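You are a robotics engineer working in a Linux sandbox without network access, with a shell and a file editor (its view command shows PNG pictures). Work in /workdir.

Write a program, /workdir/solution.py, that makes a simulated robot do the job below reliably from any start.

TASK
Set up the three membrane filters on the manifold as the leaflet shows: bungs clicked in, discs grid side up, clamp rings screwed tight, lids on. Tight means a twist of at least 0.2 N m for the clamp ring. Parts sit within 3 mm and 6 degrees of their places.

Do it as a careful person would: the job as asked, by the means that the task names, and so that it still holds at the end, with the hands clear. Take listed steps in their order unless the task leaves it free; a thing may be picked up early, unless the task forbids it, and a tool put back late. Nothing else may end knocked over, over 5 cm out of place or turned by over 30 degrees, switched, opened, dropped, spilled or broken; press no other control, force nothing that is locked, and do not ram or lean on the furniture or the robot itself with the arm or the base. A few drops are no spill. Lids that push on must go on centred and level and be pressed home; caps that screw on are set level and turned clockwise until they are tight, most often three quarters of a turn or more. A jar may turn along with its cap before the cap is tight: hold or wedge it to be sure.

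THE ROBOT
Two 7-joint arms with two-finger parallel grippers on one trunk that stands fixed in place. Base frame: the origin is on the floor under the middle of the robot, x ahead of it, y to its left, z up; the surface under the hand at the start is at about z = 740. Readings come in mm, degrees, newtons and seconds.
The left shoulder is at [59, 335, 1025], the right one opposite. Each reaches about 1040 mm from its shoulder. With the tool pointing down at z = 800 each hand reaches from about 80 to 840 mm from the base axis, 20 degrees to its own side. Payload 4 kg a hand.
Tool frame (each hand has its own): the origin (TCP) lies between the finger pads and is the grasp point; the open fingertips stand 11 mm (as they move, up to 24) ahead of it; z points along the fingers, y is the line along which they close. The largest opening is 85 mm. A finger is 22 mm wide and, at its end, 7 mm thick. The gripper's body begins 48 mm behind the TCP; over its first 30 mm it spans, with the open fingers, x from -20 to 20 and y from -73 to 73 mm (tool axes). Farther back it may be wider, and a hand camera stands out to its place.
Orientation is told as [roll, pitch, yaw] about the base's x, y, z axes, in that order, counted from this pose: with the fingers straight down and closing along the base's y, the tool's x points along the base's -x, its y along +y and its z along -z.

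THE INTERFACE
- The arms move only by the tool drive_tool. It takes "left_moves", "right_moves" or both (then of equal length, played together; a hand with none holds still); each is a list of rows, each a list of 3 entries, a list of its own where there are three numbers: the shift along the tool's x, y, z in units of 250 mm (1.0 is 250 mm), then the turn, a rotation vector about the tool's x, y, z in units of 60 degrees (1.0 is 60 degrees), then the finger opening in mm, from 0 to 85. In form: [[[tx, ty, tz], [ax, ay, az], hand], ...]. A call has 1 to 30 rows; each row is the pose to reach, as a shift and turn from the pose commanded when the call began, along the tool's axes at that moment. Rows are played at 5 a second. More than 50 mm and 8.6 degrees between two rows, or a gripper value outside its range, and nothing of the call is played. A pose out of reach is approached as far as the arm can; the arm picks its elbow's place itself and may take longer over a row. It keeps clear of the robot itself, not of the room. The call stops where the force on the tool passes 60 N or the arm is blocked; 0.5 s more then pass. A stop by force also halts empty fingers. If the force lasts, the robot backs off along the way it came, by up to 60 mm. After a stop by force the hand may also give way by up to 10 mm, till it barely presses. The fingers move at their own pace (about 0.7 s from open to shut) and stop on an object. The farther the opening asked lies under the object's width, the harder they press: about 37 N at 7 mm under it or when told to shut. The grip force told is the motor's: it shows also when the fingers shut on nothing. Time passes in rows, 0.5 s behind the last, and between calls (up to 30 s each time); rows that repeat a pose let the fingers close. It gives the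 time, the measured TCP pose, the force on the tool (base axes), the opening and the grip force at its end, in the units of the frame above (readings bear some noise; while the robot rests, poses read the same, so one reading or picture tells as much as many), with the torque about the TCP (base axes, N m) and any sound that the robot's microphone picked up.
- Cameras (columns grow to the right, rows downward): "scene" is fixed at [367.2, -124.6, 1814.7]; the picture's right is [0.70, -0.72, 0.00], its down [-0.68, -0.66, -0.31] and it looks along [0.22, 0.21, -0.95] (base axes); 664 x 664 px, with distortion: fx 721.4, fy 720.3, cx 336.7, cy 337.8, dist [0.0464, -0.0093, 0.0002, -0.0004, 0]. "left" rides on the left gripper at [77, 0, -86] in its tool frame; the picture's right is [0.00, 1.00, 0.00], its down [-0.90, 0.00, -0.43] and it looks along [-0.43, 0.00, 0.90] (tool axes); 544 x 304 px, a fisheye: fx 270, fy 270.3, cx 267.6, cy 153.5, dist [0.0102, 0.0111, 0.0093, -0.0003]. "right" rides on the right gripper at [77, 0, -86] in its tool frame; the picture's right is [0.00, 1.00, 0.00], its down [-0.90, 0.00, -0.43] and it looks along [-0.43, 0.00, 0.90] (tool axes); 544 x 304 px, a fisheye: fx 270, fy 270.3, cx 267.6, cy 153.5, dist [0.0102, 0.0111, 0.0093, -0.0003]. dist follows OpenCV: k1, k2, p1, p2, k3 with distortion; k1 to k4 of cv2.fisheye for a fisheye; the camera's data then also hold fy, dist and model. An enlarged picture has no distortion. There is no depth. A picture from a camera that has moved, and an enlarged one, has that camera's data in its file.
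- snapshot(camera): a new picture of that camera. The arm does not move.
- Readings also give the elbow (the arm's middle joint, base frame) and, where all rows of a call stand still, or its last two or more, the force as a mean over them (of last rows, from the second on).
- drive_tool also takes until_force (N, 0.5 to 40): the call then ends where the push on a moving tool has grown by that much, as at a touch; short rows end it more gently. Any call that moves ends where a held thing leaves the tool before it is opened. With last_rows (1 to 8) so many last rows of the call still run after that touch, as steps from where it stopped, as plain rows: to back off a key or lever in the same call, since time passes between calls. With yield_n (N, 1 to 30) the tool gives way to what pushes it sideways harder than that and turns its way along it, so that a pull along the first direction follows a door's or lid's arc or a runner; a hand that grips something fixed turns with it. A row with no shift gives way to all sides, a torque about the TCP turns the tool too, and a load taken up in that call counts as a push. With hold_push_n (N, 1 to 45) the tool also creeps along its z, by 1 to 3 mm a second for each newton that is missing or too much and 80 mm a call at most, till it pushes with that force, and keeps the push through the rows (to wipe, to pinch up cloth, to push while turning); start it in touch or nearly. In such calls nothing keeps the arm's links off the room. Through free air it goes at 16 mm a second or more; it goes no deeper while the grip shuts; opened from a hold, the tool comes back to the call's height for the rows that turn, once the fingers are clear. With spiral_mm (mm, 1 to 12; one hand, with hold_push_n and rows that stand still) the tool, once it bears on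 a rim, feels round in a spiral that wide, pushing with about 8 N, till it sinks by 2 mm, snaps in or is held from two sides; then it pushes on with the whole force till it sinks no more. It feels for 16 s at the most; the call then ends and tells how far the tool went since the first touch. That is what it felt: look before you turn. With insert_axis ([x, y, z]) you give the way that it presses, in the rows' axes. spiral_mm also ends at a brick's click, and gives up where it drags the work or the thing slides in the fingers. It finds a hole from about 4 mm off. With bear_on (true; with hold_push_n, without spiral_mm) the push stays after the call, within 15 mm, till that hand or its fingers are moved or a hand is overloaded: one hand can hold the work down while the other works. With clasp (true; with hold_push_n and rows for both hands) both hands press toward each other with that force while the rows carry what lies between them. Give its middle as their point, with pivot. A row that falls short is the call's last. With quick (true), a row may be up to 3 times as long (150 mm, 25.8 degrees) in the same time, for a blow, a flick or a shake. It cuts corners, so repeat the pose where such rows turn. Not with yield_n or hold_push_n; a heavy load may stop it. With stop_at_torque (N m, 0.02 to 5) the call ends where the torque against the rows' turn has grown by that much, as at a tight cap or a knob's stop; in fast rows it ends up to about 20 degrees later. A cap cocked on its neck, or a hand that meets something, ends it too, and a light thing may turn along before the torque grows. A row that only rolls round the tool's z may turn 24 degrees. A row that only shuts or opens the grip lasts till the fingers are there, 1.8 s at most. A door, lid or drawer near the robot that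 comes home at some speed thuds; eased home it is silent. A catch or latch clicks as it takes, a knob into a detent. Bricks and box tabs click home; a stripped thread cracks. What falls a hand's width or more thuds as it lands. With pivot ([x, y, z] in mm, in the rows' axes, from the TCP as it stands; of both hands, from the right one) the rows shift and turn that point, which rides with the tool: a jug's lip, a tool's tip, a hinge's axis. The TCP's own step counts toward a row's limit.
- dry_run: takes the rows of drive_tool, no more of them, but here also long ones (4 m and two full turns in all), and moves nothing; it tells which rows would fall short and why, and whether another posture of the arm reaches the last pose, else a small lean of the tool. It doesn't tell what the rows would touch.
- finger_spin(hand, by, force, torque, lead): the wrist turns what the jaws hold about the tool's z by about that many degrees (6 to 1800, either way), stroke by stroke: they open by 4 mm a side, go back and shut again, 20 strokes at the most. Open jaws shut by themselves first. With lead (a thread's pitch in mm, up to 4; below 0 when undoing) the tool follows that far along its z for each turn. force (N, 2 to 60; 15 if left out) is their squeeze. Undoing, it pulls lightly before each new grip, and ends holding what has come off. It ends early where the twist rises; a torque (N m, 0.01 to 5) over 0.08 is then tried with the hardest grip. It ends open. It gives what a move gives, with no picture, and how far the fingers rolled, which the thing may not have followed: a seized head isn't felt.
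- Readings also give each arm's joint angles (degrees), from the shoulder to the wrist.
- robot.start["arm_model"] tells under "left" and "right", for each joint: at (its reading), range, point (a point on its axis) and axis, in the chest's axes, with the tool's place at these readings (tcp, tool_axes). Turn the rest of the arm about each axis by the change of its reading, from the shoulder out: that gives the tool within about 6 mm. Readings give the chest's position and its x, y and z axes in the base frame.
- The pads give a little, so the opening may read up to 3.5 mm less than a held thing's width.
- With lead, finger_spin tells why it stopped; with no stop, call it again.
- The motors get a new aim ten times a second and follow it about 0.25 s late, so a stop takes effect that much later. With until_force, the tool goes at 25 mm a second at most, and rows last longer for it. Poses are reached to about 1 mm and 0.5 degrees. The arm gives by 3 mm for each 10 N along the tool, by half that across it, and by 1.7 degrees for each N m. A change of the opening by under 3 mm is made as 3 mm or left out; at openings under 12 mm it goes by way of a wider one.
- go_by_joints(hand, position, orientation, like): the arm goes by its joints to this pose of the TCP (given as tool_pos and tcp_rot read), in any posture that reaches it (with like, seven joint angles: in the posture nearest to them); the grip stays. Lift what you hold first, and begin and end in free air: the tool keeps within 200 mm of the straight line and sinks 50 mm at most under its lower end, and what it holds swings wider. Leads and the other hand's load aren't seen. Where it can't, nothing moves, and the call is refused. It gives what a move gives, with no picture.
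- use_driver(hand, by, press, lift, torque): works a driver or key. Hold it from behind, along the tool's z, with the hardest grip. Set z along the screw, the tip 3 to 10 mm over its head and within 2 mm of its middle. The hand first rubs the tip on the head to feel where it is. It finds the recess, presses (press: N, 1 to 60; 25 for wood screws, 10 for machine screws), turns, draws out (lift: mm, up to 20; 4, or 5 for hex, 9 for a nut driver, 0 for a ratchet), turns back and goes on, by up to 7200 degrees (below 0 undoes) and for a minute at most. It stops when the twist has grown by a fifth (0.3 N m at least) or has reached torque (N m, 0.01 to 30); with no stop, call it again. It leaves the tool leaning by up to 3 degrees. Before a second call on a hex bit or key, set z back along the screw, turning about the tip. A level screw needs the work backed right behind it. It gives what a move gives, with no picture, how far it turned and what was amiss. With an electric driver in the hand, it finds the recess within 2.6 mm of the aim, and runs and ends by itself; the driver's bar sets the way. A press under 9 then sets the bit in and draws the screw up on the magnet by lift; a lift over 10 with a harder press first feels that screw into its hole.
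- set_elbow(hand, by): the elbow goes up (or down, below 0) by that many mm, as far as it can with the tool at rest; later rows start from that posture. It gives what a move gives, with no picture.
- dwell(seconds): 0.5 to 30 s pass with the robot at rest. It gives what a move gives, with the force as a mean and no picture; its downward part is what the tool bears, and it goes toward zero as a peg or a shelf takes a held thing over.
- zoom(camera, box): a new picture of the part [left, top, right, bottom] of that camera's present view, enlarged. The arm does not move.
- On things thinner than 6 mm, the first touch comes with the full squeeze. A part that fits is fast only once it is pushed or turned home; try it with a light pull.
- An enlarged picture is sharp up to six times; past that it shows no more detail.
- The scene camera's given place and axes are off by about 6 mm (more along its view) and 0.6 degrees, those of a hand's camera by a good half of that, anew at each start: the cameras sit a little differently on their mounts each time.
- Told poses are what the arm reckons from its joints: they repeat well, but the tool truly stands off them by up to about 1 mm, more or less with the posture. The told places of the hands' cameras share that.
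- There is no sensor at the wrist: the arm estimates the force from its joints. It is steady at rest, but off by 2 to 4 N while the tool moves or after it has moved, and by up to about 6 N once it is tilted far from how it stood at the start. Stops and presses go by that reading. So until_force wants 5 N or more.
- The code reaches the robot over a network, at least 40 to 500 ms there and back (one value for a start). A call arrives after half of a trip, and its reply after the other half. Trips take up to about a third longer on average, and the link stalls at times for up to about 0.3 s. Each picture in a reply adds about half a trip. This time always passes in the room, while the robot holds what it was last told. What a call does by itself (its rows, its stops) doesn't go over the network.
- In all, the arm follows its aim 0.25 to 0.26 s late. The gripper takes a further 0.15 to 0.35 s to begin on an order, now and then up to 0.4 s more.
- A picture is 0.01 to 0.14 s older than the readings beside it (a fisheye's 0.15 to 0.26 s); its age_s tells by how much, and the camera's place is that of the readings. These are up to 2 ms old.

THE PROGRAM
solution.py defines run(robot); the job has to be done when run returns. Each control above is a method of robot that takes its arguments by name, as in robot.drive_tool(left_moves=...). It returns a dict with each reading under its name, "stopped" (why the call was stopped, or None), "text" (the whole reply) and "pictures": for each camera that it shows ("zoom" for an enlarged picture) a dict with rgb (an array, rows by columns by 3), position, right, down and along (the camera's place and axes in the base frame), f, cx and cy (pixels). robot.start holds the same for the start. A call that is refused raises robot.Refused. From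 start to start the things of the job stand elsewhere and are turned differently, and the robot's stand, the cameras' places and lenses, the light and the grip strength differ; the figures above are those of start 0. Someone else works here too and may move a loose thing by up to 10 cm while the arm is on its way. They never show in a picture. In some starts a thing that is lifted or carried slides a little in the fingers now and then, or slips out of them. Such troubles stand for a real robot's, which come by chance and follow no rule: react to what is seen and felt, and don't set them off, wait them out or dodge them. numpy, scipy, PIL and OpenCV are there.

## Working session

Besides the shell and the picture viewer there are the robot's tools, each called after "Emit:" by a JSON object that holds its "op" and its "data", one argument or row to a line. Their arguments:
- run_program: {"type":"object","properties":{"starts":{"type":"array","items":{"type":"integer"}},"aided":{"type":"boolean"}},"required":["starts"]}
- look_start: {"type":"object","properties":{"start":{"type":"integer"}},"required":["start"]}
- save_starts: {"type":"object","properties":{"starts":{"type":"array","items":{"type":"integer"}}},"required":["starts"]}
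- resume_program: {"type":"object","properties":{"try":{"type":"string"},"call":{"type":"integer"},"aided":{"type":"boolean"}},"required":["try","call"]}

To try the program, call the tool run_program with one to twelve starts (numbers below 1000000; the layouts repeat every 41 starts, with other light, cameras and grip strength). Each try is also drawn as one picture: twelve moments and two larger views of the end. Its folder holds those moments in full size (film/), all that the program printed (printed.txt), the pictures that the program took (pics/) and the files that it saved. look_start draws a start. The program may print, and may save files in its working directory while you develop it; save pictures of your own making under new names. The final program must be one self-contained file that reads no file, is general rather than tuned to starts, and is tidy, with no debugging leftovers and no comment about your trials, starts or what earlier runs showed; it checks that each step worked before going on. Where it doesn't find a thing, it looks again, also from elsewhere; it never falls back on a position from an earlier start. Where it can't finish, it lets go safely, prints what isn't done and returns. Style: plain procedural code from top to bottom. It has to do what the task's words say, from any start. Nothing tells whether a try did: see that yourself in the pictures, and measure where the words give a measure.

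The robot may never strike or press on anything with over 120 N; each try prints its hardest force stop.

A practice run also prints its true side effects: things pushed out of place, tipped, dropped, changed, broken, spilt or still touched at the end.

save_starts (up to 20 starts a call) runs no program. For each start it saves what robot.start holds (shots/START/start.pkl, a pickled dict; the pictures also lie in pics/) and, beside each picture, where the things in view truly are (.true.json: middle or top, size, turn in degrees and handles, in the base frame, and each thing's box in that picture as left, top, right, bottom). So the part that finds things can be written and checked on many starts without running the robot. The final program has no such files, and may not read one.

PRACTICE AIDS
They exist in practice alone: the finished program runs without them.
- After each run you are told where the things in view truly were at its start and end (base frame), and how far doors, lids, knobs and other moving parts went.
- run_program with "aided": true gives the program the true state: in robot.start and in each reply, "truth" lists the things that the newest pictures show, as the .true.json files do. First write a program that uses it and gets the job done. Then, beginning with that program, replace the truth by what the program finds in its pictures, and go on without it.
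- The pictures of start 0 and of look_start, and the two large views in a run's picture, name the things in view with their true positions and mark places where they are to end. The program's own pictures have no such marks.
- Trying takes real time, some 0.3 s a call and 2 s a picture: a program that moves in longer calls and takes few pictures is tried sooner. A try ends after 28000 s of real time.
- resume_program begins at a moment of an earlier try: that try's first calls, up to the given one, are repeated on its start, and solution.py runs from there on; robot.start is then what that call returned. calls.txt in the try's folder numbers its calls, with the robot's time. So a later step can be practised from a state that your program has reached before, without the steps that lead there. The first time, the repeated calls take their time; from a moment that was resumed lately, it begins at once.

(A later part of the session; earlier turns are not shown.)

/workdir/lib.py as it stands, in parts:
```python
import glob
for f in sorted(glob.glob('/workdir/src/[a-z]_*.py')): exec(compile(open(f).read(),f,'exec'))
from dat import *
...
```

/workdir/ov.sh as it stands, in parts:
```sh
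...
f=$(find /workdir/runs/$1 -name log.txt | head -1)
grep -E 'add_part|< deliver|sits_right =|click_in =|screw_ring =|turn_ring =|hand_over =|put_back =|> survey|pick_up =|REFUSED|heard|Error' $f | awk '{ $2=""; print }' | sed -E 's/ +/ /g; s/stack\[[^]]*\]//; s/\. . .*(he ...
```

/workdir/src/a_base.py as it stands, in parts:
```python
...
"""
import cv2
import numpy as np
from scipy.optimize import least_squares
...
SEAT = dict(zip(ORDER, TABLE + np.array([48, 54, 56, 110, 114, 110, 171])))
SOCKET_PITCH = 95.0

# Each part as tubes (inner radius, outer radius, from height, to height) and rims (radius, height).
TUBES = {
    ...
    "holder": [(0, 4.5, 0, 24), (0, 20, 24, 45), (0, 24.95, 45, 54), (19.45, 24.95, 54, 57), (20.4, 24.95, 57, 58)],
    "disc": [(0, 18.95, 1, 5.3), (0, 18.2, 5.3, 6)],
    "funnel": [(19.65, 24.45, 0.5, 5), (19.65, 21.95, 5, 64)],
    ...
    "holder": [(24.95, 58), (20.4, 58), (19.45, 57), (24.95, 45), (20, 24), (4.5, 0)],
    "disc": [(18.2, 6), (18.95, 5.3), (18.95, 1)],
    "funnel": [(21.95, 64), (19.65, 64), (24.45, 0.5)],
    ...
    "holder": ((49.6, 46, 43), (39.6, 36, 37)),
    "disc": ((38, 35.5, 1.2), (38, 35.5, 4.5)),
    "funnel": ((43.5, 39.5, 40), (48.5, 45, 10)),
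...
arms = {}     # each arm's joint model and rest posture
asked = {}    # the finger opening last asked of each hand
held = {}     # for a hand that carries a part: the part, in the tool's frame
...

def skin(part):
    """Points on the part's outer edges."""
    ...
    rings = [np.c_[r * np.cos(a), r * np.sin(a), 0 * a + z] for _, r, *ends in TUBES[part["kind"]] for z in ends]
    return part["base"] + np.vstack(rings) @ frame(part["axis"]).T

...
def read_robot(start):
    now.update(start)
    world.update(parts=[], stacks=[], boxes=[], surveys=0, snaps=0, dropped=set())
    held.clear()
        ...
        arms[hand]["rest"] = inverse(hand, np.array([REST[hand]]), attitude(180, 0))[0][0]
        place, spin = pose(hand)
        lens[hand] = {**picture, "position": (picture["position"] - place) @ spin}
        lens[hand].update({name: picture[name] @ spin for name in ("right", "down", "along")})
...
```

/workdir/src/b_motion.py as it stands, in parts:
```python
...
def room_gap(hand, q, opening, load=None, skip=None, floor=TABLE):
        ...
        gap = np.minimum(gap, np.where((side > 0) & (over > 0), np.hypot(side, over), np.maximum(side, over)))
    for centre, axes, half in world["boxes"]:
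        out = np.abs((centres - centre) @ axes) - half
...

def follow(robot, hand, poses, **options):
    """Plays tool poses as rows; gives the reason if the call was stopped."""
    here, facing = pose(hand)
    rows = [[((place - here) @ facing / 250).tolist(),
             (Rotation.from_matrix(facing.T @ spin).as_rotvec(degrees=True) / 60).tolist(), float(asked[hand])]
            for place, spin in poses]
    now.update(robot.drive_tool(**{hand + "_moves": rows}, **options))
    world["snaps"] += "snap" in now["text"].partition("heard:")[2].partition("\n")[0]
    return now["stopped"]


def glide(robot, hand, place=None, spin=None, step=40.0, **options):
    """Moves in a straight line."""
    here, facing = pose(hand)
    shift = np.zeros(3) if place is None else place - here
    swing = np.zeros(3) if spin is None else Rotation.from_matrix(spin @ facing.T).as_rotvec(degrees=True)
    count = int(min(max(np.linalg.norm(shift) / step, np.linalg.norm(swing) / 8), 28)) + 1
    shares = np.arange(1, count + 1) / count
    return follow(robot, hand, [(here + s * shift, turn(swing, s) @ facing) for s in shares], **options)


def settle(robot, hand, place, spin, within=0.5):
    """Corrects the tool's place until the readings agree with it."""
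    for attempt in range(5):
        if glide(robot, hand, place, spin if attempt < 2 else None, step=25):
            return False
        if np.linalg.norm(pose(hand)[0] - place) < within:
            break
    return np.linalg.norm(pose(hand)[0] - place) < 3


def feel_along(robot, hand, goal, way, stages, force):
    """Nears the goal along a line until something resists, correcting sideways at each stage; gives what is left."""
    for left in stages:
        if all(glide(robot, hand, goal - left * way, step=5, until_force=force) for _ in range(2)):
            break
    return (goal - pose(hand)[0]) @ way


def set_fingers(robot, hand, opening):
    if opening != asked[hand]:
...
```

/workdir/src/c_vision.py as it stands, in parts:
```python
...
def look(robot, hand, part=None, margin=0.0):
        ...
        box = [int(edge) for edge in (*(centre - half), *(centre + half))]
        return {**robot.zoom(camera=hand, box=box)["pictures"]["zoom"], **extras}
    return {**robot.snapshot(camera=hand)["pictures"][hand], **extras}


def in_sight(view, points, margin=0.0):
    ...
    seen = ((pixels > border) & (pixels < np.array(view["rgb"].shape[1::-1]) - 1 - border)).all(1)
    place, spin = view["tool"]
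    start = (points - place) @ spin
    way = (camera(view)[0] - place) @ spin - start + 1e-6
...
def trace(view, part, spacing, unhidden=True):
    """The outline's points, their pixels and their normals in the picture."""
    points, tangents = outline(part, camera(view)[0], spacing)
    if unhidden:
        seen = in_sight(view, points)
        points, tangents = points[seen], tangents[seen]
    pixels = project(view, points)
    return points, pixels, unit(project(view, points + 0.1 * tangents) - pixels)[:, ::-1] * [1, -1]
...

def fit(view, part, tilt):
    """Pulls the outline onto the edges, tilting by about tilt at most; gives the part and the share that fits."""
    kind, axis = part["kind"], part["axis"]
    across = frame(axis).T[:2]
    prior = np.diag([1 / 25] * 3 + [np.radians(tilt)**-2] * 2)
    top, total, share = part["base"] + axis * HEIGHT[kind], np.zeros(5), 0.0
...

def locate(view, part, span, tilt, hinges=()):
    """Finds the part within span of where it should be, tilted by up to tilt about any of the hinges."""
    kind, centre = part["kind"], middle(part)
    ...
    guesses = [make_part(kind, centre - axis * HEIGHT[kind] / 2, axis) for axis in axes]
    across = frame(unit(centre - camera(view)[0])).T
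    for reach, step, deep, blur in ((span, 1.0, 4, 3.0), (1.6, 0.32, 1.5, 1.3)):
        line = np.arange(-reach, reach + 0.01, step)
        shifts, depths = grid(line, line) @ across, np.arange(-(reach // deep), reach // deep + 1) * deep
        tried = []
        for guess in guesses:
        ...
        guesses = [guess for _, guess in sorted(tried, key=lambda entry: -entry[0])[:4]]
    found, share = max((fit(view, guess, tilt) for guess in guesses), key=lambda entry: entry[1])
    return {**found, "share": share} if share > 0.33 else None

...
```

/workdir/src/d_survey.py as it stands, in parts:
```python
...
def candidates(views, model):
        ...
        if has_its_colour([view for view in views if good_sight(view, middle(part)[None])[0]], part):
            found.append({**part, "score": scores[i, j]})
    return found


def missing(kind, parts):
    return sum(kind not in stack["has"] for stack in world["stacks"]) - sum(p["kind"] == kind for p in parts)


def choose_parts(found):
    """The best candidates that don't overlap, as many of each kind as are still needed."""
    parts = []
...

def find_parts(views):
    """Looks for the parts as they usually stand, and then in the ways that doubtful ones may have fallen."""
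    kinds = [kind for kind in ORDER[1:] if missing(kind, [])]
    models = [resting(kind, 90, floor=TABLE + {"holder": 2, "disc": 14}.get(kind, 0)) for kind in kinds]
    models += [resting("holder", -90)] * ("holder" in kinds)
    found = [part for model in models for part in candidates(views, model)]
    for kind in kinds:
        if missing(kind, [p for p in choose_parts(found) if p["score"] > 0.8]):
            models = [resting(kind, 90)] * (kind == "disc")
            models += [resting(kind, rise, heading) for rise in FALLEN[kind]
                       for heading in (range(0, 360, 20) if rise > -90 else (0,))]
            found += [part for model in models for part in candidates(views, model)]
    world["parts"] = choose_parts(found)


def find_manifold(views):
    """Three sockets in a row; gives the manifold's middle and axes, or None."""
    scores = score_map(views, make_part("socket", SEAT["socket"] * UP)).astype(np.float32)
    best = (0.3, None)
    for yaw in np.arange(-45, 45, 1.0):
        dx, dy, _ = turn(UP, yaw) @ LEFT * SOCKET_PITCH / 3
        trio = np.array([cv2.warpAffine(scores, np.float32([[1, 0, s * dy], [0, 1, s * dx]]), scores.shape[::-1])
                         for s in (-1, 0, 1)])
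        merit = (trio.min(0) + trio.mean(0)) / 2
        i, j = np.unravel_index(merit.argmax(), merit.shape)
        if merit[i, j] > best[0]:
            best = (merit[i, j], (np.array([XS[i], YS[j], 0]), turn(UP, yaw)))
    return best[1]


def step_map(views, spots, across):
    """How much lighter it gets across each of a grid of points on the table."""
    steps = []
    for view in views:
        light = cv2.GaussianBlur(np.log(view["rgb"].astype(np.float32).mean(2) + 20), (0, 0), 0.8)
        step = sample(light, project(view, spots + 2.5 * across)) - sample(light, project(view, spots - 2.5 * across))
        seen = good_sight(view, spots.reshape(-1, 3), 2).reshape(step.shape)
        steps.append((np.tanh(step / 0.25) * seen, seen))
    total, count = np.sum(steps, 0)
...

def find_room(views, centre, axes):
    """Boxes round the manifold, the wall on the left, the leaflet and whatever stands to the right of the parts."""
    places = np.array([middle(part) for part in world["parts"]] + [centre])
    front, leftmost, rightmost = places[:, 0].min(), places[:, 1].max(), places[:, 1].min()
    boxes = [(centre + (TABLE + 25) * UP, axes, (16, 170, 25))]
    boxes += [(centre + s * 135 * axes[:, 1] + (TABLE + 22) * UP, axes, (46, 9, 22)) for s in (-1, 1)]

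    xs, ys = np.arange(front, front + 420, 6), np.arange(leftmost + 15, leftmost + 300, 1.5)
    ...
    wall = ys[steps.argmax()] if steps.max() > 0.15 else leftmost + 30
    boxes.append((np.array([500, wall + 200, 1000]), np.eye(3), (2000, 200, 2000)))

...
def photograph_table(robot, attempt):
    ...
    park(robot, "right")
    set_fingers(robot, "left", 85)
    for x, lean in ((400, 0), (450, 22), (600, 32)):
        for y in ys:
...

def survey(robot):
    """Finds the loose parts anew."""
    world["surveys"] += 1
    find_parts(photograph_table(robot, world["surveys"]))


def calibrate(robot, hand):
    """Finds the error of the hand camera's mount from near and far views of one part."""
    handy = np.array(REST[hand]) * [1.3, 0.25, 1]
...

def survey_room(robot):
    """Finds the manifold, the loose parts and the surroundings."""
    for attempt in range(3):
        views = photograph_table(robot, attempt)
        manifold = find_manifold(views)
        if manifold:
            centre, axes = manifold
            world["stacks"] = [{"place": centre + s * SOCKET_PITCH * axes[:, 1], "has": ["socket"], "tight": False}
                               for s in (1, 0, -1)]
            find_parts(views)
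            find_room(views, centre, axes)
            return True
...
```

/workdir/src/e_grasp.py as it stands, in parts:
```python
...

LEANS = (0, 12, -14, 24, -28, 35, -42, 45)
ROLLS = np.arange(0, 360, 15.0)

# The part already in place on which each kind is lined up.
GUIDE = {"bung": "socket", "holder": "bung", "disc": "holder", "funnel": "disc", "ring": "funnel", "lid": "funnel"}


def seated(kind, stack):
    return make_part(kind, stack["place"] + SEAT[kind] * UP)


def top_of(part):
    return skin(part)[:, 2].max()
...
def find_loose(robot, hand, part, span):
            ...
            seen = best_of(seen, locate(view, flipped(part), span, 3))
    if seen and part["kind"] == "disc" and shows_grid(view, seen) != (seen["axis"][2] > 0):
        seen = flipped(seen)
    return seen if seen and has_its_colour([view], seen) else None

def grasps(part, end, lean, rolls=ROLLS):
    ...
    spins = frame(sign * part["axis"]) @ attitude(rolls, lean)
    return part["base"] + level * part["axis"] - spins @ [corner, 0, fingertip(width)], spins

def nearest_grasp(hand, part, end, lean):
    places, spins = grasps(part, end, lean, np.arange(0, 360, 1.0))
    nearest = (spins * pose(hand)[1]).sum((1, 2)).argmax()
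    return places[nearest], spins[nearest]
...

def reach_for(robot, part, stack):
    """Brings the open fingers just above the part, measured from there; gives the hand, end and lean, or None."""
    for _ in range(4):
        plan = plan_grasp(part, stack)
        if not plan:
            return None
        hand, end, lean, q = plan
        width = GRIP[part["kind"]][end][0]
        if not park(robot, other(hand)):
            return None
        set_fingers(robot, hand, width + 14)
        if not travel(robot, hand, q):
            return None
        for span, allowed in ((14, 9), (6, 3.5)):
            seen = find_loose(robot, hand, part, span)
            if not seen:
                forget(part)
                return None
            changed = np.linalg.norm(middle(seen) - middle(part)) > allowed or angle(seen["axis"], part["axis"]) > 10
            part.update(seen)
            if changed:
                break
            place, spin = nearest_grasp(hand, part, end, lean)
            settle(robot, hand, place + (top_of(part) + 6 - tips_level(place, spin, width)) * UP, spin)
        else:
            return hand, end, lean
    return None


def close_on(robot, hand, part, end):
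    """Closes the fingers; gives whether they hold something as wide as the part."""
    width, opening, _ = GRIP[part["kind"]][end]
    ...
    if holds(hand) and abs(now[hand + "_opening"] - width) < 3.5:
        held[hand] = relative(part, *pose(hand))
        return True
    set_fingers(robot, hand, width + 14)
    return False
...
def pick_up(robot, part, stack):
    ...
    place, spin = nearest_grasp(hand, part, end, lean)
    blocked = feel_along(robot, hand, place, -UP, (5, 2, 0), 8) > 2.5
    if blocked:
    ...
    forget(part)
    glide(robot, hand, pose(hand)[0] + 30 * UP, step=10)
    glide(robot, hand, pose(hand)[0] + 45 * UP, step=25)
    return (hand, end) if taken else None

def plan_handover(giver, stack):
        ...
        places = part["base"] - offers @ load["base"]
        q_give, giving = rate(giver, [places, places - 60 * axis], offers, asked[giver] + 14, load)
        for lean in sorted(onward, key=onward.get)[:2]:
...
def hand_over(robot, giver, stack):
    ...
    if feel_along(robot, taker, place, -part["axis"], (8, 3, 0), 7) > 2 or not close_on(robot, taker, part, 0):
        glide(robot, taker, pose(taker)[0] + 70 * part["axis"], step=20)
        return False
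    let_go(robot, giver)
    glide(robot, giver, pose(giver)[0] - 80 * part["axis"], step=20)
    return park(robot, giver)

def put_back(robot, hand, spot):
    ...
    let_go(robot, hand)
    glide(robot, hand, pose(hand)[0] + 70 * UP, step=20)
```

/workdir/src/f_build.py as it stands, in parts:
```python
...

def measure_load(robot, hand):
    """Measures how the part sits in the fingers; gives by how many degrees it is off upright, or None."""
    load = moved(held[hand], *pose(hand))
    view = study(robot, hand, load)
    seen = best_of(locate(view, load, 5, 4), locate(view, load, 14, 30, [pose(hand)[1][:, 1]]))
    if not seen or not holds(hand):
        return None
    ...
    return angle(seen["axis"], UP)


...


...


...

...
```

```bash
cd /workdir && cp -r src src_018 && python - <<'E'
import re
def sub(path, old, new, count=1):
    s=open(path).read(); assert s.count(old)>=1, (path, old[:60]); assert count!=1 or s.count(old)==1, (path,'multi',old[:60]); open(path,'w').write(s.replace(old,new))
A='src/a_base.py'
sub(A,'"disc": [(0, 18.95, 1, 5.3), (0, 18.2, 5.3, 6)],','"disc": [(0, 18.95, 1, 6)],')
sub(A,'"disc": [(18.2, 6), (18.95, 5.3), (18.95, 1)],','"disc": [(18.2, 6), (18.95, 6), (18.95, 1)],')
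sub(A,'"disc": ((38, 35.5, 1.2), (38, 35.5, 4.5)),','"disc": ((38, 35.5, 0.4), (38, 35.5, 5.2)),')
sub(A,'''asked = {}    # the finger''','''aim = {}      # the pose last commanded of each hand
asked = {}    # the finger''')
sub(A,'''return part["base"] + np.vstack(rings) @ frame''','''return part["base"] + np.vstack(rings + [np.zeros(3)]) @ frame''')
sub(A,'''        place, spin = pose(hand)
        lens[hand]''','''        place, spin = aim[hand] = pose(hand)
        lens[hand]''')
sub(A,'''world.update(parts=[], stacks=[], boxes=[], surveys=0, snaps=0, dropped=set())''','''world.update(parts=[], stacks=[], boxes=[], phantoms=[], surveys=0, snaps=0, dropped=set())''')
sub(A,'''def skin(part):''','''def seated(kind, stack):
    return make_part(kind, stack["place"] + SEAT[kind] * UP)


def skin(part):''')

B='src/b_motion.py'
s=open(B).read()
s=s[:s.index('def follow(')]+'''def follow(robot, hand, poses, **options):
    """Plays tool poses as rows and keeps track of the commanded pose; gives the reason if the call was stopped."""
    here, facing = aim[hand]
    rows = [[((place - here) @ facing / 250).tolist(),
             (Rotation.from_matrix(facing.T @ spin).as_rotvec(degrees=True) / 60).tolist(), float(asked[hand])]
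            for place, spin in poses]
    now.update(robot.drive_tool(**{hand + "_moves": rows}, **options))
    world["snaps"] += "snap" in now["text"].partition("heard:")[2].partition("\\n")[0]
    (place, spin), (reached, turned) = poses[-1], pose(hand)
    if "row's line" in (now["stopped"] or ""):
        place = here + unit(place - here) * ((reached - here) @ unit(place - here))
    elif now["stopped"]:
        place, spin = reached, turned
    askew = Rotation.from_matrix(spin.T @ turned).magnitude() > np.radians(2)
    aim[hand] = np.where(np.abs(reached - place) > 1.3, reached, place), turned if askew else spin
    return now["stopped"]


def glide(robot, hand, place=None, spin=None, step=40.0, **options):
    """Moves in a straight line; gives the reason if the move was stopped."""
    here, facing = aim[hand]
    shift = np.zeros(3) if place is None else place - here
    swing = np.zeros(3) if spin is None else Rotation.from_matrix(spin @ facing.T).as_rotvec(degrees=True)
    count = int(min(max(np.linalg.norm(shift) / step, np.linalg.norm(swing) / 8), 28)) + 1
    shares = np.arange(1, count + 1) / count
    return follow(robot, hand, [(here + s * shift, turn(swing, s) @ facing) for s in shares], **options)


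def move_by(robot, hand, shift, step=40.0):
    return glide(robot, hand, aim[hand][0] + shift, step=step)


def settle(robot, hand, place, spin):
    """Moves to a pose in free air; gives whether the readings agree with it."""
    for _ in range(3):
        if glide(robot, hand, place, spin, step=25):
            return False
        if np.abs(pose(hand)[0] - place).max() < 1.3:
            return True
    return False


def feel_along(robot, hand, goal, way, stages, force):
    """Nears the goal along a line, stage by stage, until something resists twice; gives how far it still is."""
    for left in stages:
        if all(glide(robot, hand, goal - left * way, step=5, until_force=force) for _ in range(2)):
            break
    return (goal - pose(hand)[0]) @ way


def set_fingers(robot, hand, opening):
    if opening != asked[hand]:
        asked[hand] = opening
        glide(robot, hand)


def swing_to(robot, hand, q, halvings=3):
    """Goes to a posture by the joints, in shorter legs where the robot refuses; gives whether it got there."""
    (place,), (spin,), _, _ = forward(hand, q[None])
    angles = Rotation.from_matrix(spin @ FINGERS_DOWN).as_euler("xyz", degrees=True)
    try:
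        now.update(robot.go_by_joints(hand=hand, position=place.tolist(), orientation=angles.tolist(), like=q.tolist()))
    except robot.Refused:
        if not halvings:
            return not glide(robot, hand, place, spin, until_force=10)
        return all(swing_to(robot, hand, leg, halvings - 1) for leg in ((joints(hand) + q) / 2, q))
    arrived = not now["stopped"] and np.linalg.norm(pose(hand)[0] - place) < 3
    aim[hand] = (place, spin) if arrived else pose(hand)
    return arrived


def free_space(hand, path, floor=TABLE + 74):
    """The room round the arm in each posture; by default it is to stay above any loose part."""
    return np.minimum(room_gap(hand, path, asked[hand], held.get(hand), floor=floor),
                      arm_gap(hand, path, asked[hand], joints(other(hand)), asked[other(hand)]) - 20)


def path_is_clear(hand, first, last):
    """Whether the way by the joints keeps its distance from everything, or gains it away from its ends."""
    path = np.linspace(first, last, 30)
    gap, places = free_space(hand, path), forward(hand, path)[0]
    near_ends = [gap[i] + np.linalg.norm(places - places[i], axis=1) / 6 - 2.5 for i in (0, -1)]
    return (gap >= np.minimum(22, np.minimum(*near_ends))).all()


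def raised(hand, q):
    """The posture and those straight above it that are no more cramped, each with its lift."""
    lifts = np.array([0, 35, 70, 110, 160, 230])
    places, spins, _, _ = forward(hand, q[None])
    postures, slack = inverse(hand, places + lifts[:, None] * UP, spins[0], q)
    postures[0], slack[0] = q, 1
    gap = free_space(hand, postures, TABLE)
    fine = np.cumprod((slack > 0) & (gap > min(gap[0] - 2, 8))) > 0
    return list(zip(lifts[fine], postures[fine]))


def find_route(hand, q):
    """How far to rise, the postures to pass and how far to sink on the way to a posture, or None."""
    starts, ends = raised(hand, joints(hand)), raised(hand, q)
    for (up, first), (down, last) in sorted(product(starts, ends), key=lambda pair: pair[0][0] + pair[1][0]):
        if path_is_clear(hand, first, last):
            return up, [last], down
    swings = np.pad(grid((0, -25, 25, -50, 50), (-20, -40, 0)), ((0, 0), (0, 4)))
    vias = np.vstack([arms[hand]["rest"], (joints(hand) + q) / 2 + swings, q + swings, joints(hand) + swings])
    for via in vias[free_space(hand, vias) > 22]:
        outward = [up for up, first in starts if path_is_clear(hand, first, via)]
        for down, last in ends if outward else ():
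            if path_is_clear(hand, via, last):
                return outward[0], [via, last], down
    return None


def travel(robot, hand, q):
    """Takes the arm to a posture, as low and as directly as is safe; gives whether it got there."""
    route = find_route(hand, q)
    if not route:
        return False
    up, postures, down = route
    if up and move_by(robot, hand, up * UP):
        return False
    if not all(swing_to(robot, hand, posture) for posture in postures):
        return False
    return not (down and move_by(robot, hand, -down * UP))


def park(robot, hand):
    return np.abs(joints(hand) - arms[hand]["rest"]).max() < 5 or travel(robot, hand, arms[hand]["rest"])
'''
open(B,'w').write(s)
sub(A,'import cv2\n','from itertools import product\n\nimport cv2\n')

C='src/c_vision.py'
sub(C,'''        return {**robot.zoom(camera=hand, box=box)["pictures"]["zoom"], **extras}
''','''        return {**robot.zoom(camera=hand, box=box)["pictures"]["zoom"], **extras}
    if hand in held:
        extras["blocks"].append((skin(held[hand]).min(0), skin(held[hand]).max(0)))
''')
sub(C,'''    place, spin = view["tool"]
    start = (points''','''    seen &= points[:, 2] > view.get("hidden_below", 0)
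    place, spin = view["tool"]
    start = (points''')
sub(C,'''    points, tangents = outline(part, camera(view)[0], spacing)
''','''    points, tangents = outline(part, camera(view)[0], spacing)
    if "squash" in view:
        closing = view["tool"][1][:, 1]
        points = points - view["squash"] * np.outer((points - middle(part)) @ closing, closing)
''')
sub(C,'''def fit(view, part, tilt):
    """Pulls the outline onto the edges, tilting by about tilt at most; gives the part and the share that fits."""''','''def fit(view, part, tilt, rise):
    """Pulls the outline onto the edges, within about tilt and rise; gives the part and the share that fits."""''')
sub(C,'''prior = np.diag([1 / 25] * 3 + [np.radians(tilt)**-2] * 2)''','''prior = np.diag(np.array([5, 5, rise, np.radians(tilt), np.radians(tilt)])**-2)''')
sub(C,'''def locate(view, part, span, tilt, hinges=()):
    """Finds the part within span of where it should be, tilted by up to tilt about any of the hinges."""''','''def locate(view, part, span, tilt, hinges=(), level=False):
    """Finds the part within span of where it should be (with level, at its height), tilted about any hinge."""''')
sub(C,'''    across = frame(unit(centre - camera(view)[0])).T
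''','''    across = np.eye(3) if level else frame(unit(centre - camera(view)[0])).T
''')
sub(C,'''        shifts, depths = grid(line, line) @ across, np.arange(-(reach // deep), reach // deep + 1) * deep
''','''        layers = 0 if level else reach // deep
        shifts, depths = grid(line, line) @ across, np.arange(-layers, layers + 1) * deep
''')
sub(C,'''    found, share = max((fit(view, guess, tilt) for guess in guesses), key=lambda entry: entry[1])
''','''    fits = [fit(view, guess, tilt, 0.35 if level else 5.0) for guess in guesses]
    found, share = max(fits, key=lambda entry: entry[1])
''')
E
python - <<'E'
import os; os.chdir('/workdir')
exec(open('lib.py').read())
for name in ('018_start0','018_start4','018_start10'):
    d=dev(name)
    for i,(v,a,r,m) in enumerate(d['V']):
        if a[0]['kind']=='disc' and a[1:3] in ((7,0.5),(4,2)):
            v,a,r=getv(d,i); g=make_part('disc',[*a[0]['base'][:2],850]); h=locate(v,make_part('holder',[*g['base'][:2],796]),7,0.5,level=True)
            v['hidden_below']=854.5
            p=locate(v,g,7,a[2],level=True); q=locate(v,g,4,2)
            f=lambda p,z:'none' if not p else f"{p['base']+HEIGHT[p['kind']]*(p['axis']-UP)-[*h['base'][:2],z]} t{angle(p['axis'],UP):.1f} s{p['share']:.2f}"
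            print(name[4:],i,a[1],'holder',f(h,796),'| level',f(p,850),'| free',f(q,850))
        if a[0]['kind']=='disc' and a[1:3]==(6,1): last=i
        if a[0]['kind']=='disc' and a[1:3]==(5,4) and last:
            v,a,r=getv(d,i); p=locate(v,a[0],5,4); ray=unit(middle(p)-camera(v)[0]); dd=middle(p)-middle(a[0]); last=None
            print('   held',i,dd,'ray',round(dd@ray,1),'t',round(angle(p['axis'],a[0]['axis']),1),round(p['share'],2))
E
```

```text
   held 128 [-0.06 -0.74 -0.05] ray -0.0 t 0.8 0.68
start0 134 4 holder [-0.1  -0.03  0.05] t0.1 s0.73 | level [ 0.16  0.01 -0.  ] t0.6 s0.64 | free [ 2.45 -0.89  6.09] t0.4 s0.57
   held 149 [1.47 1.01 1.91] ray -2.2 t 1.1 0.64
start0 161 4 holder [-0.02  0.02 -0.15] t0.0 s0.73 | level [ 0.25  0.32 -0.21] t0.6 s0.70 | free [ 1.18 -0.03  3.37] t0.7 s0.63
   held 166 [ 0.07 -0.28 -0.3 ] ray 0.3 t 3.0 0.72
start0 169 4 holder [-0.12  0.04 -0.15] t0.1 s0.74 | level [-0.47  0.09 -0.11] t0.5 s0.74 | free [-0.49  0.08 -0.34] t0.6 s0.76
start0 211 7 holder [-0.05  0.01  0.04] t0.1 s0.62 | level [ 0.14  0.01 -0.02] t0.0 s0.67 | free [ 0.13  0.   -0.16] t0.7 s0.67
start0 217 7 holder [-0.02  0.02  0.03] t0.0 s0.77 | level [ 0.22  0.31 -0.01] t0.0 s0.64 | free [ 0.24  0.3  -0.24] t0.0 s0.72
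start0 225 7 holder [ 0.01 -0.01 -0.03] t0.0 s0.41 | level [-0.85  0.57  0.07] t0.0 s0.52 | free [-1.26  0.63  6.12] t0.1 s0.64
   held 229 [-1.23  0.03 -2.35] ray 2.6 t 1.5 0.62
start4 232 4 holder [-0.08  0.03  0.08] t0.1 s0.68 | level [ 0.01  0.64 -0.07] t0.2 s0.62 | free [0.59 0.32 0.52] t0.8 s0.64
   held 235 [-0.94  0.02 -3.06] ray 3.0 t 1.5 0.64
start4 238 4 holder [-0.1  -0.    0.03] t0.1 s0.70 | level [0.15 0.36 0.06] t0.8 s0.70 | free [0.3  0.28 0.38] t0.5 s0.71
start4 243 7 holder [-0.24  0.12  0.07] t0.3 s0.61 | level [1.12 0.71 0.01] t0.0 s0.41 | free [1.48 0.2  3.93] t1.1 s0.65
start4 250 7 holder [-0.14  0.08  0.02] t0.2 s0.67 | level [ 0.46 -0.03  0.12] t0.1 s0.53 | free [ 0.64 -0.14  0.69] t0.4 s0.57
start4 257 7 holder [-0.29  0.13 -0.04] t0.3 s0.70 | level [ 0.38 -0.02  0.12] t0.1 s0.56 | free [ 0.53 -0.1   0.56] t0.6 s0.61
start4 268 7 holder [-0.21  0.2  -0.11] t0.3 s0.61 | level [ 0.45 -0.46 -0.03] t0.0 s0.43 | free [ 1.91 -1.41  5.58] t0.6 s0.49
   held 241 [-0.64 -0.26 -1.01] ray 1.1 t 1.9 0.56
start10 244 4 holder [-0.06 -0.06 -0.24] t0.1 s0.78 | level [-0.11 -0.02 -0.04] t1.4 s0.67 | free [ 1.13 -0.25  1.37] t1.1 s0.76
   held 250 [-1.59 -0.01 -1.99] ray 2.4 t 0.8 0.58
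start10 253 4 holder [-0.03 -0.04 -0.09] t0.1 s0.71 | level [-0.15  0.54 -0.08] t0.8 s0.66 | free [0.55 0.16 0.63] t0.1 s0.77
start10 258 7 holder [-0.27  0.11 -0.04] t0.3 s0.64 | level [ 0.08 -0.    0.07] t0.1 s0.68 | free [0.19 0.01 0.38] t0.4 s0.70
start10 264 7 holder [-0.31  0.09 -0.09] t0.3 s0.63 | level [-0.12  0.52  0.02] t0.1 s0.69 | free [1.25 0.16 3.97] t0.4 s0.64
start10 271 7 holder [-0.28  0.17 -0.08] t0.3 s0.64 | level [0.51 0.24 0.09] t0.1 s0.66 | free [0.58 0.22 0.35] t0.6 s0.69
```

```bash
cd /workdir && cat > ed.py <<'E'
def sub(path, old, new):
    path='/workdir/src/'+{'a':'a_base','b':'b_motion','c':'c_vision','d':'d_survey','e':'e_grasp','f':'f_build'}[path]+'.py'
    s=open(path).read(); assert s.count(old)==1, (path, s.count(old), old[:70]); open(path,'w').write(s.replace(old,new))
def swap(path, name, new):
    """replace a whole top-level function"""
    import re
    path='/workdir/src/'+{'a':'a_base','b':'b_motion','c':'c_vision','d':'d_survey','e':'e_grasp','f':'f_build'}[path]+'.py'
    s=open(path).read(); m=re.search(r'^def %s\(.*?(?=^\S|\Z)'%name, s[:], re.S|re.M) 
    i=s.index('def %s('%name); m=re.search(r'\n\n\n(?=\S)', s[i:]); j=i+m.start()+1 if m else len(s)
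    if new: s=s[:i]+new.strip('\n')+'\n'+s[j:]
    else: s=s[:i]+s[j+2:]
    open(path,'w').write(s)
E
python - <<'E'
import sys; sys.path.insert(0,'/workdir')
from ed import *
swap('d','missing','''
def missing(kind, parts):
    """How many more of this kind there must be, besides these and those in the hands or in place."""
    needed = sum(kind not in stack["has"] for stack in world["stacks"])
    return needed - sum(part["kind"] == kind for part in [*parts, *held.values()])
''')
sub('d','''            found.append({**part, "score": scores[i, j]})
''','''            doubts = sum(p["kind"] == part["kind"] and apart(middle(p), middle(part)) < 12 for p in world["phantoms"])
            found.append({**part, "score": scores[i, j] - 0.12 * (doubts + (abs(part["axis"][2]) < 0.99))})
''')
swap('d','find_parts','''
def find_parts(views):
    """Looks for the parts as they usually stand, and then in the ways that missing ones may have fallen."""
    kinds = [kind for kind in ORDER[1:] if missing(kind, [])]
    models = [resting(kind, 90, floor=TABLE + {"holder": 2, "disc": DISC_BAR}.get(kind, 0)) for kind in kinds]
    models += [resting("holder", -90)] * ("holder" in kinds)
    found = [part for model in models for part in candidates(views, model)]
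    for kind in kinds:
        sure = 0.85 if kind in world["dropped"] else 0.65
        if missing(kind, [p for p in choose_parts(found) if p["score"] > sure]):
            models = [resting(kind, 90)] * (kind == "disc")
            models += [resting(kind, rise, heading) for rise in FALLEN[kind]
                       for heading in (range(0, 360, 20) if rise > -90 else (0,))]
            found += [part for model in models for part in candidates(views, model)]
    world["parts"] = choose_parts(found)
''')
sub('a','''SOCKET_PITCH = 95.0
''','''SOCKET_PITCH = 95.0
DISC_BAR = 15.0
''')
swap('d','find_manifold','''
def find_manifold(views):
    """Finds the three stacks in their row by their top parts; gives whether it did."""
    stacks = world["stacks"] or [{"has": ["socket"], "tight": False} for _ in range(3)]
    tops = [{"disc": "holder", "ring": "funnel"}.get(stack["has"][-1], stack["has"][-1]) for stack in stacks]
    maps = {kind: score_map(views, make_part(kind, SEAT[kind] * UP)).astype(np.float32) for kind in set(tops)}
    best, centre, axes = 0.28, None, None
    for yaw in np.arange(-45, 45, 1.0):
        dx, dy, _ = turn(UP, yaw) @ LEFT * SOCKET_PITCH / 3
        trio = np.array([cv2.warpAffine(maps[kind], np.float32([[1, 0, s * dy], [0, 1, s * dx]]), (len(YS), len(XS)))
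                         for kind, s in zip(tops, (-1, 0, 1))])
        merit = (trio.min(0) + trio.mean(0)) / 2
        i, j = np.unravel_index(merit.argmax(), merit.shape)
        if merit[i, j] > best:
            best, centre, axes = merit[i, j], np.array([XS[i], YS[j], 0]), turn(UP, yaw)
    if centre is None:
        return False
    for stack, s in zip(stacks, (1, 0, -1)):
        stack["place"] = centre + s * SOCKET_PITCH * axes[:, 1]
    feet = [(centre + s * 135 * axes[:, 1] + (TABLE + 22) * UP, axes, (46, 9, 22)) for s in (-1, 1)]
    world.update(stacks=stacks, manifold=[(centre + (TABLE + 25) * UP, axes, (16, 170, 25)), *feet])
    return True
''')
sub('a','stacks=[], boxes=[],','stacks=[], manifold=[], boxes=[],')
sub('b','in world["boxes"]:','in world["manifold"] + world["boxes"]:')
sub('d','''def find_room(views, centre, axes):
    """Boxes round the manifold, the wall on the left, the leaflet and whatever stands to the right of the parts."""
''','''def find_room(views):
    """Boxes round the wall on the left, the leaflet and whatever stands to the right of the parts."""
    centre = world["stacks"][1]["place"]
''')
sub('d','''    boxes = [(centre + (TABLE + 25) * UP, axes, (16, 170, 25))]
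    boxes += [(centre + s * 135 * axes[:, 1] + (TABLE + 22) * UP, axes, (46, 9, 22)) for s in (-1, 1)]
''','')
sub('d','''    boxes.append((np.array([500, wall + 200, 1000]), np.eye(3), (2000, 200, 2000)))''','''    boxes = [(np.array([500, wall + 200, 1000]), np.eye(3), (2000, 200, 2000))]''')
sub('d','''    set_fingers(robot, "left", 85)
    for x, lean''','''    if "left" not in held:
        set_fingers(robot, "left", 85)
    for x, lean''')
swap('d','survey','''
def survey(robot):
    """Finds the manifold and the loose parts anew."""
    world["surveys"] += 1
    views = photograph_table(robot, world["surveys"])
    find_manifold(views)
    find_parts(views)
''')
swap('d','survey_room','''
def survey_room(robot):
    """Finds the manifold, the loose parts and the surroundings."""
    for attempt in range(3):
        views = photograph_table(robot, attempt)
        if find_manifold(views):
            find_parts(views)
            find_room(views)
            return True
    return False
''')

# ---- grasping
swap('e','seated','')
sub('e','''LEANS = (0, 12, -14, 24, -28, 35, -42, 45)
''','''LEANS = (0, 12, -14, 24, -28, 35, -42, 45)
STEEP_LEANS = (60, -60, 75, -75, 90, -90)
''')
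sub('e','"funnel": "disc", "ring"','"funnel": "holder", "ring"')
sub('e','''    if seen and part["kind"] == "disc" and shows_grid(view, seen) != (seen["axis"][2] > 0):
        seen = flipped(seen)
''','''    if seen and part["kind"] == "disc":
        if abs(seen["base"][2] - TABLE - DISC_BAR) < 2.5 and seen["axis"][2] > 0.99:
            seen = locate(view, make_part("disc", [*seen["base"][:2], TABLE + DISC_BAR]), 3, 0.5, level=True) or seen
        if shows_grid(view, seen) != (seen["axis"][2] > 0):
            seen = flipped(seen)
''')
sub('e','''    return part["base"] + level * part["axis"] - spins @ [corner, 0, fingertip(width)], spins''','''    inset = max(abs(lean) - 45, 0) / 5
    return part["base"] + level * part["axis"] - spins @ [corner, 0, fingertip(width) - inset], spins''')
sub('e','''    nearest = (spins * pose(hand)[1])''','''    nearest = (spins * aim[hand][1])''')
swap('e','plan_grasp','''
def plan_grasp(part, stack, hands):
    """The hand, the end, the lean and the posture above the part with which it is best taken, or None."""
    best = (70, None)
    ways = [(0, lean) for lean in LEANS] + [(1, lean) for lean in LEANS + STEEP_LEANS]
    for (end, lean), hand in product(ways, hands):
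        extra = 25 * end + abs(lean) / 20 + (hand == "right")
        if extra + abs(lean) / 8 < best[0]:
            places, spins = grasps(part, end, lean)
            width = GRIP[part["kind"]][end][0]
            tips = tips_level(places, spins, width)
            rise = np.outer(max(top_of(part) + 45, TABLE + 90) - tips, UP)
            q, cost = rate(hand, [places + rise, places + rise / 2, places], spins, width + 14, skip=middle(part))
            cost += extra + 60 * np.abs(spins[:, 2, 1]) + np.where((tips > TABLE - 1) & (spins[:, 2, 2] < 0), 0, np.inf)
            if cost.min() < best[0]:
                cost += abs(lean) / 8 if end else delivery_cost(hand, part["kind"], lean, stack)
                best = min(best, (cost.min(), (hand, end, lean, q[cost.argmin()])), key=lambda entry: entry[0])
    return best[1]
''')
swap('e','reach_for','''
def reach_for(robot, part, stack):
    """Brings the open fingers just above the part, measured from there; gives the hand, end and lean, or None."""
    hands = list(HANDS)
    for _ in range(5):
        plan = plan_grasp(part, stack, hands)
        if not plan:
            return None
        hand, end, lean, q = plan
        width = GRIP[part["kind"]][end][0]
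        park(robot, other(hand))
        set_fingers(robot, hand, width + 14)
        if not travel(robot, hand, q):
            hands.remove(hand)
            continue
        for span, allowed in ((14, 9), (6, 3.5)):
            seen = find_loose(robot, hand, part, span)
            if not seen:
                forget(part)
                world["phantoms"].append(part)
                return None
            changed = np.linalg.norm(middle(seen) - middle(part)) > allowed or angle(seen["axis"], part["axis"]) > 10
            part.update(seen)
            if changed:
                break
            place, spin = nearest_grasp(hand, part, end, lean)
            settle(robot, hand, place + (top_of(part) + 6 - tips_level(place, spin, width)) * UP, spin)
        else:
            return hand, end, lean
    return None
''')
sub('e','''        held[hand] = relative(part, *pose(hand))
        return True''','''        held[hand] = relative(part, *pose(hand))
        held[hand]["base"][1] -= middle(held[hand])[1]
        return True''')
sub('e','''    blocked = feel_along(robot, hand, place, -UP, (5, 2, 0), 8) > 2.5''','''    blocked = feel_along(robot, hand, place, -UP, (4, 0), 8) > 2.5''')
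sub('e','''    glide(robot, hand, pose(hand)[0] + 30 * UP, step=10)
    glide(robot, hand, pose(hand)[0] + 45 * UP, step=25)
''','''    follow(robot, hand, [(aim[hand][0] + lift * UP, spin) for lift in (6, 16, 30, 50, 75)])
''')
sub('e','''        glide(robot, taker, pose(taker)[0] + 70 * part["axis"], step=20)''','''        move_by(robot, taker, 70 * part["axis"], step=20)''')
sub('e','''    glide(robot, giver, pose(giver)[0] - 80 * part["axis"], step=20)
    return park(robot, giver)''','''    move_by(robot, giver, -80 * aim[giver][1][:, 2], step=20)
    return park(robot, giver)''')
sub('e','''q_give, giving = rate(giver, [places, places - 60 * axis], offers''','''q_give, giving = rate(giver, [places, places - 70 * offers[:, :, 2]], offers''')
sub('e','''    glide(robot, hand, pose(hand)[0] + 70 * UP, step=20)''','''    move_by(robot, hand, 70 * UP, step=20)''')

# ---- building
swap('f','measure_load','''
def measure_load(robot, hand):
    """Measures how the part sits in the fingers; gives by how many degrees it is off upright, or None."""
    load = moved(held[hand], *pose(hand))
    view = study(robot, hand, load)
    if load["kind"] == "bung":
        view["squash"] = 0.05
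    seen = best_of(locate(view, load, 5, 4), locate(view, load, 14, 30, [pose(hand)[1][:, 1]]))
    if not seen or not holds(hand):
        return None
    held[hand] = relative(seen, *pose(hand))
    return angle(seen["axis"], UP)
''')
swap('f','measure_stack','''
def measure_stack(robot, hand, kind, stack):
    """Measures the stack's place by one of its parts; gives whether that was seen."""
    guide = seated(kind, stack)
    seen = locate(look(robot, hand, guide, 18), guide, 8, 0.5, level=True)
    if not seen or seen["share"] < 0.4:
        return False
    stack["place"] = (seen["base"] + HEIGHT[kind] * seen["axis"]) * [1, 1, 0]
    return True
''')
swap('f','deliver','''
def deliver(robot, hand, stack):
    """Lines the held part up with its place, feels it in and lets go; gives whether it got that far."""
    kind = held[hand]["kind"]
    guide = GUIDE[kind]
    entry = top_of(seated(guide, stack)) - SEAT[kind]
    slack = {"bung": 4.5, "holder": 5, "disc": 5.5, "funnel": 1.2, "ring": 47, "lid": 2.5}[kind]
    stages = {"ring": (72, 66, 54, 46, -4), "funnel": (7, 4, -4)}.get(kind, (entry + 5, entry + 2, -4))
    unseen = 0
    for attempt in range(8):
        q, cost = deliveries(hand, held[hand], stack)
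        cost += np.abs(q - joints(hand)).max(1) / 200 + min(attempt, 2) * np.cos(np.radians(ROLLS - 100 * attempt))
        if not np.isfinite(cost.min()):
            return False
        arrived = travel(robot, hand, q[cost.argmin()])
        tilt = measure_load(robot, hand) if holds(hand) else None
        if not holds(hand):
            return False
        if not arrived or tilt is None or tilt > 6:
            continue
        if not measure_stack(robot, hand, guide, stack):
            unseen += 1
            if unseen % 2 == 0:
                survey(robot)
            continue
        spin = pose(hand)[1]
        spin = towards(spin @ held[hand]["axis"], UP) @ spin
        seat = seated(kind, stack)["base"] - spin @ held[hand]["base"]
        if not settle(robot, hand, seat + (entry + 18) * UP, spin):
            continue
        if feel_along(robot, hand, seat, -UP, stages, 6) < slack and holds(hand):
            let_go(robot, hand)
            clear = max(top_of(seated(k, stack)) for k in (kind, guide)) + 25
            move_by(robot, hand, (clear - tips_level(*pose(hand), asked[hand])) * UP, step=15)
            return True
        glide(robot, hand, seat + (entry + 28) * UP, step=10)
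    return False
''')
swap('f','sits_right','''
def sits_right(robot, hand, kind, stack):
    """Looks whether the part is in its place; one that sits askew there counts as loose again."""
    wanted = seated(kind, stack)
    asked[hand] = 70.0
    view = study(robot, hand, wanted)
    if kind == "disc":
        view["hidden_below"] = top_of(seated("holder", stack)) + 0.5
    for span, tilt, hinges in ((4, 2, ()), (14, 18, (AHEAD, LEFT))):
        seen = locate(view, wanted, span, tilt, hinges, level=kind == "disc" and not hinges)
        if seen and apart(middle(seen), middle(wanted)) < 2.2 and angle(seen["axis"], UP) < 3:
            if abs(middle(seen)[2] - middle(wanted)[2]) < 2.5 and (kind != "disc" or shows_grid(view, seen)):
                return True
    world["parts"] += [seen] if seen else []
    return False
''')
sub('f','''            if glide(robot, hand, pose(hand)[0] - np.clip((54 - push) / 4, 1.5, 7) * UP, step=3):
                break
    glide(robot, hand, places[best] + 40 * UP, step=10)
    glide(robot, hand, places[best] + 35 * UP, spins[best])
''','''            if move_by(robot, hand, -np.clip((54 - push) / 4, 1.5, 7) * UP, step=3):
                break
    move_by(robot, hand, 55 * UP, step=12)
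''')
sub('f','''    place, spin = pose(hand)
    sideways = (now[hand + "_wrist_force"] - before) @ spin[:, 1]
    if abs(sideways) > 4:
        glide(robot, hand, place + np.clip(sideways / 5, -2.5, 2.5) * spin[:, 1])''','''    closing = aim[hand][1][:, 1]
    sideways = (now[hand + "_wrist_force"] - before) @ closing
    if abs(sideways) > 4:
        move_by(robot, hand, np.clip(sideways / 5, -2.5, 2.5) * closing)''')
swap('f','turn_ring','''
def turn_ring(robot, turner, stroke, stack):
    """Turns the ring stroke by stroke; gives whether it resisted firmly twice running."""
    firm, opening = 0, 53
    for _ in range(2300 // (8 * (len(stroke) - 1))):
        rows = 4 if firm else len(stroke) - 1
        if not squeeze(robot, turner, opening, 19):
            return False
        opening, give = asked[turner], aim[turner][0] - stroke[0][0]
        stopped = follow(robot, turner, [(place + turn(UP, -8 * row) @ give - 0.055 * row * UP, spin)
                                         for row, (place, spin) in enumerate(stroke[1:rows + 1], 1)])
        loaded = twist(turner, stack)
        set_fingers(robot, turner, 66)
        firm = firm + 1 if loaded - twist(turner, stack) > 0.3 else 0
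        if stopped or firm == 2:
            return not stopped
        if follow(robot, turner, [(place + UP, spin) for place, spin in stroke[rows::-1]]):
            return False
    return False
''')
swap('f','screw_ring','''
def screw_ring(robot, stack):
    """One hand holds the filter holder still while the other screws the ring down; gives whether it is tight."""
    plan = plan_screwing(stack)
    if not plan:
        return False
    turner, stroke, q_above, q_out, site = plan
    steady, planned, firm = other(turner), stack["place"], False
    set_fingers(robot, turner, 66)
    set_fingers(robot, steady, 56)
    park(robot, turner)
    if not (travel(robot, steady, q_out) and travel(robot, turner, q_above)):
        return False
    glide(robot, turner)
    if not measure_stack(robot, turner, "funnel", stack):
        park_both(robot, turner)
        survey(robot)
        return False
    shift = stack["place"] - planned
    stroke = [(place + shift, spin) for place, spin in stroke]
    outside, facing = aim[steady]
    if feel_along(robot, steady, site + shift, facing[:, 2], (45, 0), 8) < 3 and squeeze(robot, steady, 34, 24):
        settle(robot, turner, stroke[0][0] + 70 * UP, stroke[0][1])
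        if feel_along(robot, turner, stroke[0][0], -UP, (1,), 8) < 3.5:
            firm = turn_ring(robot, turner, stroke, stack)
        set_fingers(robot, turner, 66)
        move_by(robot, turner, 85 * UP, step=15)
    set_fingers(robot, steady, 56)
    glide(robot, steady, outside, step=15)
    down = moved(seated("ring", stack), -8 * UP, np.eye(3))
    seen = locate(study(robot, turner, down), down, 10, 2)
    park_both(robot, turner)
    return bool(firm and seen and middle(seen)[2] < middle(down)[2] + 3 and angle(seen["axis"], UP) < 4)
''')
sub('f','''    for hand in HANDS + HANDS:
        park(robot, hand)
''','''    park_both(robot, "left")
''')
sub('f','for _ in range(2))\n    except','for _ in range(3))\n    except')
open('/workdir/src/b_motion.py','a').write('''

def park_both(robot, first):
    for hand in (first, other(first), first):
        park(robot, hand)
''')
E
cat t1.py t2.py
```

```text
from lib import *
import time, truth
MM=pickle.load(open('mounts.pkl','rb'))
for s in SS[:12]:
    t0=time.time(); d=D(s); read_robot(d['start']); mount['left']=MM[s]; V=sviews(d)
    centre,axes=find_manifold(V)
    world["stacks"] = [{"place": centre + k * SOCKET_PITCH * axes[:, 1], "has": ["socket"], "tight": False} for k in (1, 0, -1)]
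    find_parts(V); find_room(V,centre,axes)
    pickle.dump(dict(world),open(f'/tmp/w{s}.pkl','wb'))
    print(s,len(world['parts']),round(time.time()-t0,1),min(p['score'] for p in world['parts']).round(2),[b[0].round() for b in world['boxes'][3:5]],flush=True)
from lib import *
import time,sys
for s in map(int,sys.argv[1:]):
    d=D(s); read_robot(d['start']); world.update(pickle.load(open(f'/tmp/w{s}.pkl','rb'))); out=[]; t0=time.time()
    for kind in ORDER[1:]:
        for st in world['stacks']:
            part=min([p for p in world['parts'] if p['kind']==kind],key=lambda p:apart(middle(p),st['place']))
            pl=plan_grasp(part,st)
            out.append(f"{kind[0]}:"+(f"{pl[0][0].upper()}{pl[2]}{'v' if pl[1] else ''}" if pl else 'NONE'+str(middle(part).round())))
            forget(part)
            if pl and pl[1]:
                P,R,_,_=forward(pl[0],pl[3][None]); pp,ss=grasps(part,1,pl[2]); i=(ss*R[0]).sum((1,2)).argmax(); held[pl[0]]=relative(part,pp[i],ss[i]); asked[pl[0]]=36
                t1=time.time(); ph=plan_handover(pl[0],st); out.append(f"HO{ph and ph[2]}({time.time()-t1:.0f}s)"); held.clear()
            st['has'].append(kind)
            if kind=='ring':
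                t1=time.time(); ps=plan_screwing(st); out.append(f"[{ps[0][0].upper()} n{len(ps[1])-1} l{angle(-ps[1][0][1][:,2],UP):.0f} {time.time()-t1:.0f}s]" if ps else '[NONE]')
    print(s,' '.join(out),round(time.time()-t0),flush=True)
```

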